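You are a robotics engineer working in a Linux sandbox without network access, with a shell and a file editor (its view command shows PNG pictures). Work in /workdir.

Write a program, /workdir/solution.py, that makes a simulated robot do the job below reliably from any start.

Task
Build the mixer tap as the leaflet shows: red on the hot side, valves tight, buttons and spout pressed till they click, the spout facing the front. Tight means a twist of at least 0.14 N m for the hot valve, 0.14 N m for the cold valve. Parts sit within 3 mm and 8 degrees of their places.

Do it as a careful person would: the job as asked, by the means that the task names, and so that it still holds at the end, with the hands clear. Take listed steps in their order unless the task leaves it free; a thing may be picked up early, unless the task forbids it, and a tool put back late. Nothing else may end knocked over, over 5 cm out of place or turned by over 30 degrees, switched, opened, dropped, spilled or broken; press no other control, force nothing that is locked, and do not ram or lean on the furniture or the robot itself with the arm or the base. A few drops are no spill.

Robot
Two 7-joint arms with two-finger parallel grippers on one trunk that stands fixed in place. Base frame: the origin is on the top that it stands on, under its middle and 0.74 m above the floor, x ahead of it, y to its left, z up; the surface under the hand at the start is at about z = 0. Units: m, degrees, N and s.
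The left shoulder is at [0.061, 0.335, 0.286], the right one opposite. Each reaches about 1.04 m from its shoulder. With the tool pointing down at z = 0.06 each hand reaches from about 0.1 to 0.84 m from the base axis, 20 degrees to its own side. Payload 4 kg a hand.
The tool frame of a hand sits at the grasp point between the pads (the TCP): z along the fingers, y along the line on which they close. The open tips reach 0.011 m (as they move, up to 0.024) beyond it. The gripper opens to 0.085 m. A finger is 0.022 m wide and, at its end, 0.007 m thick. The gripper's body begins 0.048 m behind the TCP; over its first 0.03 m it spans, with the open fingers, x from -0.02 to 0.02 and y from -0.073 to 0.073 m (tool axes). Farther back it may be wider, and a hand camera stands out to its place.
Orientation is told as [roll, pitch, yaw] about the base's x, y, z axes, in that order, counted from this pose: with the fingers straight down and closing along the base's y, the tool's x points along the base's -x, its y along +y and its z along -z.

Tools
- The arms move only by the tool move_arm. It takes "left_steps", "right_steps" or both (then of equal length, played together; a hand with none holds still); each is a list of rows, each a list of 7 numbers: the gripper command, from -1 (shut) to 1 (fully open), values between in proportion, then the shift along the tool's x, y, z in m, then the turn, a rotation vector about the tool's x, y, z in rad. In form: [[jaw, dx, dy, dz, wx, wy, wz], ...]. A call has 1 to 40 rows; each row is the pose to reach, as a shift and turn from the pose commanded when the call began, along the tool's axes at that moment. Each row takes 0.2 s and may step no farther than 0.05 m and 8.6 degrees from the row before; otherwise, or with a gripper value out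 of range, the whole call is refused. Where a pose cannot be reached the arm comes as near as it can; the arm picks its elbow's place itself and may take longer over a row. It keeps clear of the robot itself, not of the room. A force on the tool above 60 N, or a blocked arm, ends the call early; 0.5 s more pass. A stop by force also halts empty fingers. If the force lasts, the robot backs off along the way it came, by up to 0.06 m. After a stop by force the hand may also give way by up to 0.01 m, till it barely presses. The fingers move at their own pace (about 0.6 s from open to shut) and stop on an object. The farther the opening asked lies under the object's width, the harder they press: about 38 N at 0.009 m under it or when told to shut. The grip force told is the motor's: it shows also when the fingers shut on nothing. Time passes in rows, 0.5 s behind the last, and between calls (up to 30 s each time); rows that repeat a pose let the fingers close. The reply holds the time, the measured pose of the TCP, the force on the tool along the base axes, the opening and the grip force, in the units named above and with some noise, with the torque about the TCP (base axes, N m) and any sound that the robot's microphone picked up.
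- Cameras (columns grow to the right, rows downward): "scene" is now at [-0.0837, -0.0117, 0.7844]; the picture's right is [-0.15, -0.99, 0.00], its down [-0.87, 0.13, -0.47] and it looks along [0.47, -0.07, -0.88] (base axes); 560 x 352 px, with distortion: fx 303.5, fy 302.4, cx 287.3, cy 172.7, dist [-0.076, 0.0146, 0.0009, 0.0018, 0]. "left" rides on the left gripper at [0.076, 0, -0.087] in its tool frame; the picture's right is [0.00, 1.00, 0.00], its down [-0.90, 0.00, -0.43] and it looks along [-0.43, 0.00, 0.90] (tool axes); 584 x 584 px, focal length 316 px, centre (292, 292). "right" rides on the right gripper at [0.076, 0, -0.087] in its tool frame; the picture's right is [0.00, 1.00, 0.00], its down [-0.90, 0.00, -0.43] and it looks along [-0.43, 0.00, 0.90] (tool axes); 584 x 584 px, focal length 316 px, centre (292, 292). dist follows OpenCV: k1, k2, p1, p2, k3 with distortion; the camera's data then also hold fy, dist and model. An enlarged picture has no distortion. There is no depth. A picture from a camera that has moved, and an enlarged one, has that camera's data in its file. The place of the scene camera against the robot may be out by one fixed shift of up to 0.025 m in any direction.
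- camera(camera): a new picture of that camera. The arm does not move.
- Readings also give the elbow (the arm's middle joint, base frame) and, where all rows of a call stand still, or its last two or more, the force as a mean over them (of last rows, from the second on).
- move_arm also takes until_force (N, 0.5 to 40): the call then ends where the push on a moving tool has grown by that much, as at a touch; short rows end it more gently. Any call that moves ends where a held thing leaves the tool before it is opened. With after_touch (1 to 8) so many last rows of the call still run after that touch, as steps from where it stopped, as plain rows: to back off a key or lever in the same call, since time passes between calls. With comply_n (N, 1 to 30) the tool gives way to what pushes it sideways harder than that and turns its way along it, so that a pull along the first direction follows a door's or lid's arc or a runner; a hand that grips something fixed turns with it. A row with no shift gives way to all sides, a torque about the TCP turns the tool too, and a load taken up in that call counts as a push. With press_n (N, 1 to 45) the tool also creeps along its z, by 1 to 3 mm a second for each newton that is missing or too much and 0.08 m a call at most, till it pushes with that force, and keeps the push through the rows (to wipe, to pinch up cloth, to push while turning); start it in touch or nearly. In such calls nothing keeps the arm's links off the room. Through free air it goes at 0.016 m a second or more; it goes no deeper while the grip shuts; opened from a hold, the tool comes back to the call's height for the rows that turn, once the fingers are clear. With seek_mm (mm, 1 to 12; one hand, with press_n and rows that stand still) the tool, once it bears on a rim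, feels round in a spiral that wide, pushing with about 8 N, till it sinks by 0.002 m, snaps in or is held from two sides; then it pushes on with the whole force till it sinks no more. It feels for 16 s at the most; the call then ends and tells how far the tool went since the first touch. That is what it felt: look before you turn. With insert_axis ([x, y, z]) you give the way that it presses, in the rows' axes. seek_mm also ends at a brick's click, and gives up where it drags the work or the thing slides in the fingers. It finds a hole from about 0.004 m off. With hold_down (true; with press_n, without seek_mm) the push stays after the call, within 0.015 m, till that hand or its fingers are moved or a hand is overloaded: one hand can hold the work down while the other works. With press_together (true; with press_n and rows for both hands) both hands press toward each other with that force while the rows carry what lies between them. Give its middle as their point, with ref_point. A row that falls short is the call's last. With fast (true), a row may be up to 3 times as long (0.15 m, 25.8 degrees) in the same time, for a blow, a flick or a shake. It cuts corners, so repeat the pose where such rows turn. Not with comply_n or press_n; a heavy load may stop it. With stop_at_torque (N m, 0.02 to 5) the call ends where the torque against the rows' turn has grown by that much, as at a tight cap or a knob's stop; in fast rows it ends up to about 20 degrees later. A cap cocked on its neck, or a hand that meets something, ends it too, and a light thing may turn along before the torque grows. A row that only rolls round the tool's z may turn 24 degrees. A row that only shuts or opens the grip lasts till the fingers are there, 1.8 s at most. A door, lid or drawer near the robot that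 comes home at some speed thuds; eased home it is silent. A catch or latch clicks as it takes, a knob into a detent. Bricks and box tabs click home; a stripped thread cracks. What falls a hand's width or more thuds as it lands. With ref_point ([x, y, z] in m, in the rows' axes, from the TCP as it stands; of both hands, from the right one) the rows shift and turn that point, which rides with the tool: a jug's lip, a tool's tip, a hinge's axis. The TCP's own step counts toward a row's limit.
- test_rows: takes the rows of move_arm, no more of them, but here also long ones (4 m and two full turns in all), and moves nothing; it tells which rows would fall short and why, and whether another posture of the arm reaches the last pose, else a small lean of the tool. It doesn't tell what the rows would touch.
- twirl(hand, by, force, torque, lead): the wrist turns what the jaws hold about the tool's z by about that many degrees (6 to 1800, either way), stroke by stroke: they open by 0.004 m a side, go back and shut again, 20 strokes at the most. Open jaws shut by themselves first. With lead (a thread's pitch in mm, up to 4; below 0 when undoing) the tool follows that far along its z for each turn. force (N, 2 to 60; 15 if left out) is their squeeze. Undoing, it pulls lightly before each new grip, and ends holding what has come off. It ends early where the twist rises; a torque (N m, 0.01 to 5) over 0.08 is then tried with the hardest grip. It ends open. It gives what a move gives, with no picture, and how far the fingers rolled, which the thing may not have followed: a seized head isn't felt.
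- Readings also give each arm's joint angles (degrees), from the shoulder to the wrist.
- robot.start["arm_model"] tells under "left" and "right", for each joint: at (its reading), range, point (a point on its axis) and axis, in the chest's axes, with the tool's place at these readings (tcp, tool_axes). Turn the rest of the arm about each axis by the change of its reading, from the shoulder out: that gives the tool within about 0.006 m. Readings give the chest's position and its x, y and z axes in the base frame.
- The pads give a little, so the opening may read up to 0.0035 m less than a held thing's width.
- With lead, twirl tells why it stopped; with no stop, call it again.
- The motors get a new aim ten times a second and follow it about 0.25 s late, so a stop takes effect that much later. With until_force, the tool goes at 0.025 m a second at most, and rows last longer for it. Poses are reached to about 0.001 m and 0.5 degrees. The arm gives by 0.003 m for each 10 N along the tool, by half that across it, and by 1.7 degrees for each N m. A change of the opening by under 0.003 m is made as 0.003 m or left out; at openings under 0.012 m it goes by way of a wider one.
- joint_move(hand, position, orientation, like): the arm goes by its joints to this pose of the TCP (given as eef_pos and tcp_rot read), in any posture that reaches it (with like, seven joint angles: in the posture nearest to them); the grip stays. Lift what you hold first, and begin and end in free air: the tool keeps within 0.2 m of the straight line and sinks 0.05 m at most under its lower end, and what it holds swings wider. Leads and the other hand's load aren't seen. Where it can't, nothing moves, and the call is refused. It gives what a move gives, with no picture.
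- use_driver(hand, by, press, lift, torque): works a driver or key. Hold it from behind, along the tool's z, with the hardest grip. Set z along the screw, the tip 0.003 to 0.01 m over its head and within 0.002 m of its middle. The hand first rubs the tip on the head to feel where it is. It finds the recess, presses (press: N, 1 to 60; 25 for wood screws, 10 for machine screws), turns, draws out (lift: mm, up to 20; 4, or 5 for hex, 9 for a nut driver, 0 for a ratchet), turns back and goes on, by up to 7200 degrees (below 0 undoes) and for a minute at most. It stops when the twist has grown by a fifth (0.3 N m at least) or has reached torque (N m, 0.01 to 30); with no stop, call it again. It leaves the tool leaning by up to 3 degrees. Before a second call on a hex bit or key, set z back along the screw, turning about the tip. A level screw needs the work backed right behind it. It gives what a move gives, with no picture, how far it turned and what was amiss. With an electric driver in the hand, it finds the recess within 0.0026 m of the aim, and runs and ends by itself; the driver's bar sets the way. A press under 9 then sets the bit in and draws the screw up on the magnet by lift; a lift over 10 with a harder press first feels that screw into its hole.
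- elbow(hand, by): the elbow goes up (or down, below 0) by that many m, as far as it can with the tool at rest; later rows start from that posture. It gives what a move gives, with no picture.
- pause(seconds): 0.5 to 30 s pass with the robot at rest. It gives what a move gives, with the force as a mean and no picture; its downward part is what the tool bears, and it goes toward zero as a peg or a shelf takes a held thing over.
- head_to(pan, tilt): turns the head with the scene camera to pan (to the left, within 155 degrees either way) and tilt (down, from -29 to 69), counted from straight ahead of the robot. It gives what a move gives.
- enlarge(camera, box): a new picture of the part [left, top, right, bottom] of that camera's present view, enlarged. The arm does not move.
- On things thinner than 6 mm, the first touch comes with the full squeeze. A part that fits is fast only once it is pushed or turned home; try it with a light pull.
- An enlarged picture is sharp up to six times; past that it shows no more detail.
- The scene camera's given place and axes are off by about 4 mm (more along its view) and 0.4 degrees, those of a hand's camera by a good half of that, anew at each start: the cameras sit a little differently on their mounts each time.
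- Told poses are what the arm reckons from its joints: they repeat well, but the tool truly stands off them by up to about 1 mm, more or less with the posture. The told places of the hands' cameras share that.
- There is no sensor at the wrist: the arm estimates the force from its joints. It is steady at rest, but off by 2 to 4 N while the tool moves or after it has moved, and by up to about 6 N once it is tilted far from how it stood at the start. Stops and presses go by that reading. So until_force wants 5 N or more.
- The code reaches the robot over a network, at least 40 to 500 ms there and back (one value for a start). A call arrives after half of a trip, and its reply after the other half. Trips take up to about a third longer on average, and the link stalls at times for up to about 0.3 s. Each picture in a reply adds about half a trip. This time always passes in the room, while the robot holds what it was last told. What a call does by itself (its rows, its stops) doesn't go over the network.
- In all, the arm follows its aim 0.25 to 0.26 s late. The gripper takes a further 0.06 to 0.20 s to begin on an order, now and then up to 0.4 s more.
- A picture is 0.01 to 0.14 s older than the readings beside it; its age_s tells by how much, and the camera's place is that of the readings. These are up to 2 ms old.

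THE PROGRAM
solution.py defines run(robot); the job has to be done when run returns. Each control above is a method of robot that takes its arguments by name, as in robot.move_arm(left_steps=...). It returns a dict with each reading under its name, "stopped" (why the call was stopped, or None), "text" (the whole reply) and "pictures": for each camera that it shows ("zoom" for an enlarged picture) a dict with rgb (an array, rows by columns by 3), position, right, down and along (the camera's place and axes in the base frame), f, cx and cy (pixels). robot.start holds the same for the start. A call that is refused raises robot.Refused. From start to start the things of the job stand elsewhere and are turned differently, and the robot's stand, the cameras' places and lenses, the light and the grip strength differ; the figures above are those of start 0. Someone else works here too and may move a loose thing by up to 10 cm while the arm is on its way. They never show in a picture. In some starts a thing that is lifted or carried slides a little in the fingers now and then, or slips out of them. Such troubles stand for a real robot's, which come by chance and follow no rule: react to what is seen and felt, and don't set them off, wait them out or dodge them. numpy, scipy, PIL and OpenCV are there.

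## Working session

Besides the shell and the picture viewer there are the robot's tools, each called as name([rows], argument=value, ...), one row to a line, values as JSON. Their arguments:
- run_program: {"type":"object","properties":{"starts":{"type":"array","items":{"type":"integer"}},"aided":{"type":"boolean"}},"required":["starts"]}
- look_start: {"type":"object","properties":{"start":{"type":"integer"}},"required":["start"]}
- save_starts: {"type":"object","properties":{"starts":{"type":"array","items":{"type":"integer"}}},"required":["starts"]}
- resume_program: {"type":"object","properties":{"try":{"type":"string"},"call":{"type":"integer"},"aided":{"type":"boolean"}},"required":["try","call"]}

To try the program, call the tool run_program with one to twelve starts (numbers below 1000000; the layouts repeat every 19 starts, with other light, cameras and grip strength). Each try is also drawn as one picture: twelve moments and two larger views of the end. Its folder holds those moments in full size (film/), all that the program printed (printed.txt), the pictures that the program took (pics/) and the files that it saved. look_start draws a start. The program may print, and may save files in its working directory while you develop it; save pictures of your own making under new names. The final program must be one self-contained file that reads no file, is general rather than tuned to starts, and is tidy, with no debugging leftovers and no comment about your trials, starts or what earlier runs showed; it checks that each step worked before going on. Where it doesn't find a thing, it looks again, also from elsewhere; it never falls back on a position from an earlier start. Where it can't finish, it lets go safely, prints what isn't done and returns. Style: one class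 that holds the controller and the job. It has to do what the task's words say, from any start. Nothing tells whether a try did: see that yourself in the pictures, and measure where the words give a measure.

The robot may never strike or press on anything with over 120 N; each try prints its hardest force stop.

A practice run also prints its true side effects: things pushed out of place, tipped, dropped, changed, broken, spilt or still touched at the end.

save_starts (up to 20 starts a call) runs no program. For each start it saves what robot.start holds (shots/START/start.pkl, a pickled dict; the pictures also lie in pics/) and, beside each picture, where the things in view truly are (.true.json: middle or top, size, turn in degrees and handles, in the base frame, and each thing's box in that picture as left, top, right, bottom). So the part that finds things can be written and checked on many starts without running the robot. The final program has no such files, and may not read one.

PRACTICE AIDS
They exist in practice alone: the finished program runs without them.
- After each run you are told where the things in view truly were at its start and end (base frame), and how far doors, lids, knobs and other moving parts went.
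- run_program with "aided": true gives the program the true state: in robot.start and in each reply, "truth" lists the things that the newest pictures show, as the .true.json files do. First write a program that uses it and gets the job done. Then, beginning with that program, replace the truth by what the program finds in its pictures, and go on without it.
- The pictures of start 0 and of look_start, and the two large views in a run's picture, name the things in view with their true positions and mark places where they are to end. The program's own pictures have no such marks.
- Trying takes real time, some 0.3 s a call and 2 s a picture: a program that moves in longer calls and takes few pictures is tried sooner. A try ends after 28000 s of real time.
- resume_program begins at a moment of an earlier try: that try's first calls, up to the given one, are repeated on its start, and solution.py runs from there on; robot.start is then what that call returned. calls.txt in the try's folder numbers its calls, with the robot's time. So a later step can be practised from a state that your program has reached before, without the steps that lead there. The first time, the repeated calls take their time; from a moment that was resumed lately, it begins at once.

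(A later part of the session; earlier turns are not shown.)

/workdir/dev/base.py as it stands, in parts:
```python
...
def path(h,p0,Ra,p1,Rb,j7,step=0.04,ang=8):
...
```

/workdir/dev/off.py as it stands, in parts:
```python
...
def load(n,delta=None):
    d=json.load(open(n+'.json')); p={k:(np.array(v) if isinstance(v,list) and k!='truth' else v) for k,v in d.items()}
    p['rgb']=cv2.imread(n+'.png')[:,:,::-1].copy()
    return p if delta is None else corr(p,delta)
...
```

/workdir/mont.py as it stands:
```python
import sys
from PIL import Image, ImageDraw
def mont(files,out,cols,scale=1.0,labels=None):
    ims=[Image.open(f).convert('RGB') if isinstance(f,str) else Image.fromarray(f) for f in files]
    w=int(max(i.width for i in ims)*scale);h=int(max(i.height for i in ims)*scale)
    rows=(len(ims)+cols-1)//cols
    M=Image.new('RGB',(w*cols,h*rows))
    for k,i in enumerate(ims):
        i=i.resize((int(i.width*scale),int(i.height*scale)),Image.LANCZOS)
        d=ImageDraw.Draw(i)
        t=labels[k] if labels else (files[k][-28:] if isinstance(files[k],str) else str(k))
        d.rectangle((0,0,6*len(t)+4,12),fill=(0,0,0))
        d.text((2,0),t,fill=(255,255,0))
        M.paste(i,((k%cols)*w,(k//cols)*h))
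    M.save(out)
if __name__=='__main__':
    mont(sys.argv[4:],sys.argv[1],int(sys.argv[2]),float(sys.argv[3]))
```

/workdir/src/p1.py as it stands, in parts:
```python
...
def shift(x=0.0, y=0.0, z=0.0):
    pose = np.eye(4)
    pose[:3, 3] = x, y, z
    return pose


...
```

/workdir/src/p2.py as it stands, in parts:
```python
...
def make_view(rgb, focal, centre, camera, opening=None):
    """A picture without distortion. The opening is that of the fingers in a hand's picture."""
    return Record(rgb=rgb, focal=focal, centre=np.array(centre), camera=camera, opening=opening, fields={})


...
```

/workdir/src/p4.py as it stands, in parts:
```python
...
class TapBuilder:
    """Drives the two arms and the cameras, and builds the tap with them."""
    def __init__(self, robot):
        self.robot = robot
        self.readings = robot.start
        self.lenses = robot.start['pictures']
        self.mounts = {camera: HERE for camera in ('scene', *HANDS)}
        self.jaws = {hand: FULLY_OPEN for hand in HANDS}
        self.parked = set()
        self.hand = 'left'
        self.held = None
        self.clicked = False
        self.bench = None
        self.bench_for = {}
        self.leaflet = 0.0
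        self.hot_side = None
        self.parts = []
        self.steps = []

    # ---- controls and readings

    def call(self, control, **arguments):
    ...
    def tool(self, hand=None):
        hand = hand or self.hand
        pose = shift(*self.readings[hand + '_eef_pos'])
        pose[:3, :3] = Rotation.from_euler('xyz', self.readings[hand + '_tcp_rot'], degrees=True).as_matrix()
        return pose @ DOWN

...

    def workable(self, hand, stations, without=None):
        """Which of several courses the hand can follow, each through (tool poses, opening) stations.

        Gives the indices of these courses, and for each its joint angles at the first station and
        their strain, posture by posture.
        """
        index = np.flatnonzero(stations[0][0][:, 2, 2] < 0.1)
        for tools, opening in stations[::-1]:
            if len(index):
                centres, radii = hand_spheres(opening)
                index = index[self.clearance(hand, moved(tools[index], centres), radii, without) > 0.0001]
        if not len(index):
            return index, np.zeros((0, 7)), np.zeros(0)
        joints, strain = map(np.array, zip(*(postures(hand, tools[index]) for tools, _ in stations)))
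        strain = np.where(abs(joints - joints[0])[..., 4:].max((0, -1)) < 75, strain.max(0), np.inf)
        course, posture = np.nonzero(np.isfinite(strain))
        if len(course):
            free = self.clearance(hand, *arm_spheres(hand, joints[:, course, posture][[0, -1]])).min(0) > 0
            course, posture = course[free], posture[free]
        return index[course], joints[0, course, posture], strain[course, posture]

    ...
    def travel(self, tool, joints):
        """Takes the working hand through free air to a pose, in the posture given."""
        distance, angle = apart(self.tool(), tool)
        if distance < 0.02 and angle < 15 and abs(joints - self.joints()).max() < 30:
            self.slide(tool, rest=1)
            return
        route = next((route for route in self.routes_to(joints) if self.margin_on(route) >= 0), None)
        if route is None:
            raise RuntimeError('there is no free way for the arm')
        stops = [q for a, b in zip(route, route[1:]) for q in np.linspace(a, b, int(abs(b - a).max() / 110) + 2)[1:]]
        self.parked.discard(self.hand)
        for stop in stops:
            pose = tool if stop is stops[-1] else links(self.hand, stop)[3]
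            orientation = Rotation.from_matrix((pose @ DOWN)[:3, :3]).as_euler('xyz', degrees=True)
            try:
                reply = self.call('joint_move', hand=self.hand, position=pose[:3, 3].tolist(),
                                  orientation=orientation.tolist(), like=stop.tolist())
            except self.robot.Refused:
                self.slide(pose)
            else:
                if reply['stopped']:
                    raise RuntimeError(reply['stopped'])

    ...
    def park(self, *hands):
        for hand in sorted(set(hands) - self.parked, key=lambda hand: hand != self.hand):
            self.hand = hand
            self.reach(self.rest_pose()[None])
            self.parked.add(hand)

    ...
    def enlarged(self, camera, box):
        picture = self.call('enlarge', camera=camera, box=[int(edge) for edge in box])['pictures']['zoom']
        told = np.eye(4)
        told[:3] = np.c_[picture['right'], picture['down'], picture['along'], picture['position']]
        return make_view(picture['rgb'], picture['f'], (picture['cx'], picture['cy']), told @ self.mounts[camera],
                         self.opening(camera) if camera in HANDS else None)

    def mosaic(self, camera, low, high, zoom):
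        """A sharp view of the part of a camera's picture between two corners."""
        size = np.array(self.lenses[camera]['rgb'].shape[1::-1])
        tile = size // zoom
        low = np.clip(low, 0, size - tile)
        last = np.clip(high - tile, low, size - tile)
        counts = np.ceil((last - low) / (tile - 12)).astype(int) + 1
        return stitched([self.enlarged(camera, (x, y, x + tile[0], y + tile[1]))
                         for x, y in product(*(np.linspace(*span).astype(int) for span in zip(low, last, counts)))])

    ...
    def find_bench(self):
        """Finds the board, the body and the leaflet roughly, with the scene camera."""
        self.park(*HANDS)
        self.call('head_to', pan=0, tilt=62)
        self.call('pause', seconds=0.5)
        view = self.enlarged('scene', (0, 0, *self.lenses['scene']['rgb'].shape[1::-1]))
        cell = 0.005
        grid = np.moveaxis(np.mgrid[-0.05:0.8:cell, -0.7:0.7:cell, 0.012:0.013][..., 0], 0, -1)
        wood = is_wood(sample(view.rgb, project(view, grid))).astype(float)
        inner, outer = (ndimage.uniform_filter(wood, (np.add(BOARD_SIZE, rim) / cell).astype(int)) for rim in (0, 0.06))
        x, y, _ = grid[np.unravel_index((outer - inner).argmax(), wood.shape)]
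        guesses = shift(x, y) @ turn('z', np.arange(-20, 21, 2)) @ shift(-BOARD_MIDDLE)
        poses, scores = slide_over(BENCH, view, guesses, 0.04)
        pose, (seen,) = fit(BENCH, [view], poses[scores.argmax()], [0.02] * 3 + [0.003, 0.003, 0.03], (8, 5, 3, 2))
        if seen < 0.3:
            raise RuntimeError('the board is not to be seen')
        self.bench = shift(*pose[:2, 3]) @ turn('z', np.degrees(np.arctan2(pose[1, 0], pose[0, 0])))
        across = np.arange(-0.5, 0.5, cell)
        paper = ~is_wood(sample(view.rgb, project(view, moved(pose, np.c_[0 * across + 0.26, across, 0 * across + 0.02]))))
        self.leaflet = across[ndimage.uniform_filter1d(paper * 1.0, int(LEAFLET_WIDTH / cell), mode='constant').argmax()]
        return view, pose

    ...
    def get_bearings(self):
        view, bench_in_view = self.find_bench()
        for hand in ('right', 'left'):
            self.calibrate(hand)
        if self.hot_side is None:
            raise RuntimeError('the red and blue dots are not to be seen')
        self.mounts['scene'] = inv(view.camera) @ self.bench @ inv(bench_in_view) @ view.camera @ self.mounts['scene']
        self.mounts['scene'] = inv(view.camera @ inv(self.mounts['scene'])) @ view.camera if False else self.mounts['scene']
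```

```bash
cd /workdir; ls runs/005_start8 | head -70 | tr '\n' ' '; cat runs/008_start12/printed.txt | cut -c1-220 | head -50; python3 mont.py v/a.png 4 0.5 runs/005_start8/*h.png
```

```text
button0.json button0.png button1.json button1.png buttond.json buttond.png buttonh.json buttonh.png buttonp.json buttonp.png calleft0.json calleft0.png calleft1.json calleft1.png calleft2.json calleft2.png calleft3.json calleft3.png calls.txt coverh.json coverh.png coverp.json coverp.png film film.png handle0.json handle0.png handle1.json handle1.png handleh.json handleh.png handlep.json handlep.png pics printed.txt ring0.json ring0.png ring1.json ring1.png ringh.json ringh.png ringp.json ringp.png solution.py spouta.json spouta.png spouth.json spouth.png spouto.json spouto.png spoutp.json spoutp.png spouts.json spouts.png valveh.json valveh.png valvep.json valvep.png washerh.json washerh.png washerp.json washerp.png [ 54.6  13.8  46.8 124.6 -71.9  64.3 125.9]
1 ok 2.6 dq 34.0 [ 48.  10.  39. 126. -68.  63.  92.] [46.0, 9.1, 36.6, 126.8, -67.5, 61.7, 92.1]
2 ok 2.5 dq 34.0 [ 42.   7.  31. 126. -64.  61.  58.] [43.0, 6.1, 32.1, 127.5, -63.8, 60.3, 57.9]
3 ok 2.4 dq 34.0 [ 36.   4.  23. 127. -60.  59.  24.] [38.3, 3.3, 26.4, 128.3, -60.6, 59.2, 24.8]
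4 ok 2.5 dq 35.0 [ 30.   1.  16. 128. -57.  57. -10.] [38.9, 0.0, 25.6, 129.3, -56.7, 57.5, -9.0]
5 ok 2.5 dq 35.0 [ 23.  -3.   8. 129. -53.  56. -44.] [24.7, -2.9, 9.4, 129.4, -52.5, 55.8, -44.0]
6 ok 2.5 dq 34.0 [ 17.  -6.   0. 130. -49.  54. -78.] [16.4, -5.9, -0.1, 130.2, -49.3, 54.0, -77.3]
back half ok 5.9 dq 101.0 [ 36.   4.  23. 127. -60.  59.  24.] [34.1, 3.2, 21.8, 128.2, -60.2, 58.8, 24.2]
back ok 5.9 dq 102.0 [ 55.  14.  47. 125. -72.  64. 126.] [51.4, 11.5, 42.2, 125.9, -70.5, 61.8, 125.0]
half ok 6.0 dq 101.0 [ 36.   4.  23. 127. -60.  59.  24.] [40.8, 3.3, 29.2, 128.3, -60.4, 59.6, 24.8]
rest ok 5.9 dq 103.0 [ 17.  -6.   0. 130. -49.  54. -78.] [17.0, -6.0, 0.2, 130.3, -49.1, 53.8, -77.5]
all back REFUSED [ 55.  14.  47. 125. -72.  64. 126.] it found no way there; nothing moved
all ok 0.8 dq 0.0 [ 17.  -6.   0. 130. -49.  54. -78.] [17.0, -6.0, 0.2, 130.3, -49.1, 53.9, -77.5]
```

View /workdir/v/a.png

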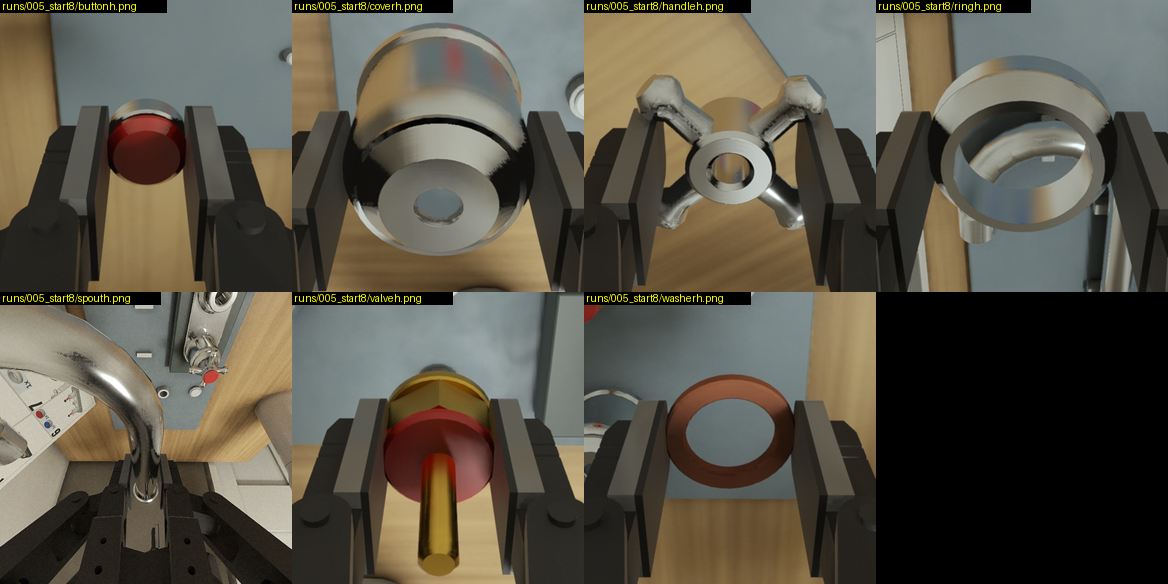

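```bash
cd /workdir; cat dev/e6.py | cut -c1-250; grep -n -A3 "twirl\|nip" runs/006_start11/printed.txt | cut -c1-300 | head -60
```

```text
def run(robot):
    b=B(robot); h='right'; b.jaw[h]=-1
    p0,Ra=b.pos(h),b.R(h); q0=np.array(b.last['right_joint angles']); print(q0)
    O=np.array([0.265,-0.06,0])
    def jm(tag,p,R,q):
        t=b.last['clock']
        kw={} if q is None else dict(like=[float(x) for x in q])
        try: b.up(robot.joint_move(hand=h,position=[float(x) for x in p],orientation=[float(x) for x in R2rpy(R)],**kw))
        except robot.Refused as e: print(tag,'REFUSED',e); return False
        print(tag,'ok',round(b.last['clock']-t,1),np.round(q) if q is not None else None,b.last['right_joint angles'],b.pos(h)-p,b.last['stopped']); return True
    R=down(90,-40); p=O+[0,0,0.078+0.083+0.12]-R[:,2]*0.012
    for tag,pp,RR,sw in (('same',p,R,0),('sw+20',p,R,20),('sw-20',p,R,-20),('x+3',p+[0.03,0,0],R,0),('x+6',p+[0.06,0,0],R,0),('z-6',p-[0,0,0.06],R,0),('half',p+[0.04,0,0],R@rz(90),0),('3/4',p,R@rz(45),0),('pickR',p,Ra,0)):
        if jm(tag,pp,RR,joints(h,pp,RR,sw)):
            if not jm('  back',p0,Ra,q0): break
    jm('free',p,R,None)
    for pan,tilt in ((0,69),):
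        b.up(robot.head_to(pan=pan,tilt=tilt)); b.zoom('scene',[0,0,560,352],'full')
17:twirl l 120.2 [0.3139, 0.1161, 0.1007] [0.5, 0.6, -90.7] F [0.2, -0.5, -0.2] op 0.0416 0.0 J [-7, 47, -74, 123, 57, 58, 170]
18-      ['fingers rolled: 990.0', 'strokes: 6']
19-   TRUE [('fibre washer', [0.313, 0.116, 0.068], -90.0, 0), ('hot valve', [0.314, 0.116, 0.088], -1.0, 0)]
20:twirl l 143.9 [0.3137, 0.1157, 0.1005] [0.4, -0.4, 2.6] F [0.6, -0.9, 0.9] op 0.0411 0.0 J [3, 33, -51, 123, 40, 42, 96]
21-      ['fingers rolled: 71.0', 'strokes: 3', 'stopped: the twist at the wrist rose to the torque asked for']
22-   TRUE [('fibre washer', [0.313, 0.116, 0.068], -90.0, 0), ('hot valve', [0.314, 0.116, 0.088], -83.0, 0)]
23-[0.57, 0.18, -0.14]
```

```bash
cd /workdir; sed -n 20,50p runs/006_start11/printed.txt | cut -c1-260; grep -n -B1 -A12 "twirl" runs/006_start11/solution.py | sed -n 1,40p | cut -c1-260; sed -n 1,12p runs/006_start11/calls.txt; ls runs/006_start11/pics | head
```

```text
twirl l 143.9 [0.3137, 0.1157, 0.1005] [0.4, -0.4, 2.6] F [0.6, -0.9, 0.9] op 0.0411 0.0 J [3, 33, -51, 123, 40, 42, 96]
      ['fingers rolled: 71.0', 'strokes: 3', 'stopped: the twist at the wrist rose to the torque asked for']
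   TRUE [('fibre washer', [0.313, 0.116, 0.068], -90.0, 0), ('hot valve', [0.314, 0.116, 0.088], -83.0, 0)]
[0.57, 0.18, -0.14]
turn l 146.6 [0.3137, 0.1157, 0.1005] [0.4, -0.4, 1.5] F [1.1, -0.5, -0.1] op 0.0275 28.0 J [3, 33, -52, 123, 40, 42, 96]
[0.45, 0.28, 0.12]
   TRUE [('fibre washer', [0.313, 0.116, 0.068], -90.0, 0), ('hot valve', [0.314, 0.116, 0.088], -84.0, 0)]
turn l 148.0 [0.3137, 0.1158, 0.1005] [0.4, -0.4, -0.1] F [0.3, -0.6, 0.2] op 0.0275 28.1 J [3, 33, -52, 123, 41, 42, 98]
[0.44, 0.29, 0.06]
   TRUE [('fibre washer', [0.314, 0.116, 0.068], -90.0, 0), ('hot valve', [0.314, 0.116, 0.088], -86.0, 0)]
turn l 149.4 [0.3137, 0.1158, 0.1005] [0.4, -0.4, -1.6] F [0.6, 0.3, -0.8] op 0.0275 28.1 J [3, 34, -52, 123, 41, 43, 99]
[0.34, 0.19, 0.05]
   TRUE [('fibre washer', [0.314, 0.116, 0.068], -90.0, 0), ('hot valve', [0.314, 0.116, 0.088], -88.0, 0)]
turn l 150.8 [0.3137, 0.1158, 0.1005] [0.4, -0.4, -3.1] F [-0.1, -0.5, -0.5] op 0.0275 27.7 J [2, 34, -53, 123, 42, 43, 100]
[0.41, 0.13, -0.06]
   TRUE [('fibre washer', [0.314, 0.116, 0.068], -90.0, 0), ('hot valve', [0.314, 0.116, 0.088], -89.0, 0)]
turn l 152.2 [0.3138, 0.1158, 0.1005] [0.4, -0.4, -4.4] F [0.5, 0.0, 0.3] op 0.0275 27.7 J [2, 34, -53, 123, 42, 43, 101]
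[0.3, 0.28, 0.04]
   TRUE [('fibre washer', [0.314, 0.116, 0.068], -90.0, 0), ('hot valve', [0.314, 0.116, 0.088], -90.0, 0)]
turn l 153.7 [0.3139, 0.1158, 0.1005] [0.4, -0.4, -5.9] F [-0.7, -0.4, 0.2] op 0.0275 27.7 J [2, 34, -54, 123, 42, 43, 102]
[0.4, 0.02, 0.07]
   TRUE [('fibre washer', [0.314, 0.116, 0.068], -90.0, 0), ('hot valve', [0.314, 0.116, 0.088], -90.0, 0)]
turn l 155.1 [0.314, 0.1158, 0.1005] [0.3, -0.4, -7.4] F [-1.0, -1.1, -0.2] op 0.0275 27.4 J [2, 34, -54, 123, 43, 43, 103]
[0.48, -0.21, -0.01]
   TRUE [('fibre washer', [0.314, 0.116, 0.068], -90.0, 0), ('hot valve', [0.314, 0.116, 0.088], -90.0, 0)]
turn l 156.5 [0.3141, 0.1158, 0.1005] [0.3, -0.5, -8.7] F [-0.7, -1.0, -1.1] op 0.0275 27.7 J [1, 34, -54, 124, 43, 43, 104]
[0.56, -0.03, 0.19]
   TRUE [('fibre washer', [0.314, 0.116, 0.068], -90.0, 0), ('hot valve', [0.314, 0.116, 0.088], -90.0, 0)]
turn l 158.0 [0.3143, 0.1156, 0.1005] [0.6, -0.3, -12.6] F [-1.0, 0.0, -0.9] op 0.0275 28.1 J [1, 35, -55, 123, 44, 44, 107]
[0.25, -0.13, 0.32]
   TRUE [('fibre washer', [0.314, 0.116, 0.068], -90.0, 0), ('hot valve', [0.314, 0.116, 0.088], -90.0, 0)]
294-        for i in range(3):
295:            b.up(robot.twirl(hand='left',by=1500,force=15,torque=0.2,lead=1.5)); brief(b,h,'twirl'); shot(b,h,np.r_[seat,0.09],0.04,'tw'); tell(b,'',seat)
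296-            if b.last['stopped']: break
297-        b.grip(h,0); print(b.last['left_moment'])
298-        for i in range(16):
299-            b.up(robot.move_arm(left_steps=[[-1,0,0,0,0,0,np.radians(1.5 if i<8 else 4)]]*3)); brief(b,h,'turn'); print(b.last['left_moment']); shot(b,h,np.r_[seat,0.09],0.04,'tw'); tell(b,'',seat)
300-        b.grip(h,0.05)
301-        return
302-    home(b,'left',[0.40,0.38,0.3],90); home(b,'right',[0.40,-0.3,0.3],-90)
303-    h='right'; x=calib(b,h,O); e=x[6:8]; O=O+np.r_[e,0]
304-    T=lambda n,s=1:np.array(truth(robot,n,s)['centre'][:2])+e
305-    pick(b,h,T('spout ring'),0.014,0.048,-90,'ring')
306-    put(b,h,O[:2],0.050,0.048,-90,'ring',0.04);leave(b,h,0.062,'ring',O+[0,0,0.06])
307-    G=O+[0.0905,0.059,0.03]
1 3.2 s joint_move
2 5.6 s move_arm
3 5.7 s enlarge
4 10.7 s move_arm
5 12.1 s move_arm
6 12.2 s enlarge
7 14.0 s move_arm
8 14.1 s enlarge
9 17.6 s move_arm
10 17.8 s enlarge
11 20.0 s move_arm
12 21.2 s move_arm
000_left.json
000_left.png
000_right.json
000_right.png
000_scene.json
000_scene.png
004_zoom.json
004_zoom.png
008_zoom.json
008_zoom.png
```

```bash
cd /workdir; python3 - <<'EOF'
import re
p=open('src/p4.py').read()
old=p[p.index("        self.mounts['scene'] = inv(view.camera) @ self.bench @ inv(bench_in_view) @ view.camera @ self"):]
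p=p.replace(old,"        self.mounts['scene'] = inv(view.camera) @ self.bench @ inv(bench_in_view) @ view.camera\n")
p=p.replace("""        self.jaws = {hand: FULLY_OPEN for hand in HANDS}
""","""        self.drift = {hand: np.zeros(3) for hand in HANDS}
        self.jaws = {hand: FULLY_OPEN for hand in HANDS}
""")
p=p.replace("""        self.parts = []
        self.steps = []
""","""        self.parts = []
        self.false_leads = []
        self.lost_track = True
""")
p=p.replace("""        hand = hand or self.hand
        pose = shift(*self.readings[hand + '_eef_pos'])
""","""        \"\"\"A hand's pose, reckoned so that it agrees with the told place of its camera.\"\"\"
        hand = hand or self.hand
        pose = shift(*self.readings[hand + '_eef_pos'] + self.drift[hand])
""")
p=p.replace("""        return make_view(picture['rgb'], picture['f'], (picture['cx'], picture['cy']), told @ self.mounts[camera],
""","""        if camera in HANDS:
            self.drift[camera] += (told - self.tool(camera) @ HAND_CAMERA)[:3, 3]
        return make_view(picture['rgb'], picture['f'], (picture['cx'], picture['cy']), told @ self.mounts[camera],
""")
p=p.replace("""            self.held = None
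            raise RuntimeError('it slipped""","""            self.held, self.lost_track = None, True
            raise RuntimeError('it slipped""")
p=p.replace("position=pose[:3, 3].tolist(),","position=(pose[:3, 3] - self.drift[self.hand]).tolist(),")
p=p.replace("def workable(self, hand, stations, without=None):","def workable(self, hand, stations, without=None, least=0.0001):")
p=p.replace("radii, without) > 0.0001]","radii, without) > least]")
p=p.replace("""        self.park(*HANDS)
        self.call('head_to', pan=0, tilt=62)
        self.call('pause', seconds=0.5)
        view = self.enlarged('scene', (0, 0, *self.lenses['scene']['rgb'].shape[1::-1]))
""","""        self.mounts['scene'] = HERE
        self.park(*HANDS)
        self.call('head_to', pan=0, tilt=62)
        self.call('pause', seconds=0.5)
        view = self.overview()
""")
p=p.replace("""    def mosaic(self,""","""    def overview(self):
        return self.enlarged('scene', (0, 0, *self.lenses['scene']['rgb'].shape[1::-1]))

    def mosaic(self,""")
open('src/p4.py','w').write(p)
EOF
python3 - <<'EOF'
import pickle,numpy as np,sys
sys.path.insert(0,'/workdir')
src=''.join(open(f'/workdir/src/p{i}.py').read() for i in (1,2,3,4))
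exec(src)
out=[]
for s in range(19):
    st=pickle.load(open(f'/workdir/shots/{s}/start.pkl','rb'))
    class R: start=st
    b=TapBuilder(R)
    for h in HANDS:
        p=st['pictures'][h]; told=np.eye(4); told[:3]=np.c_[p['right'],p['down'],p['along'],p['position']]
        out.append(inv(b.tool(h))@told)
out=np.array(out); print(out.mean(0).round(5), out.std(0).round(5)); print(HAND_CAMERA.round(5)); print(type(st['left_eef_pos']))
EOF
```

```text
[[-2.8000e-04 -9.0251e-01 -4.3068e-01  7.5810e-02]
 [ 1.0000e+00 -2.9000e-04  1.0000e-05  1.0000e-05]
 [-1.3000e-04 -4.3068e-01  9.0251e-01 -8.6570e-02]
 [ 0.0000e+00  0.0000e+00  0.0000e+00  1.0000e+00]] [[0.00087 0.00051 0.00106 0.00071]
 [0.      0.00088 0.0009  0.00061]
 [0.0009  0.00106 0.00051 0.00044]
 [0.      0.      0.      0.     ]]
[[ 0.      -0.90319 -0.42925  0.0764 ]
 [ 1.       0.       0.       0.     ]
 [ 0.      -0.42925  0.90319 -0.0868 ]
 [ 0.       0.       0.       1.     ]]
<class 'list'>
```

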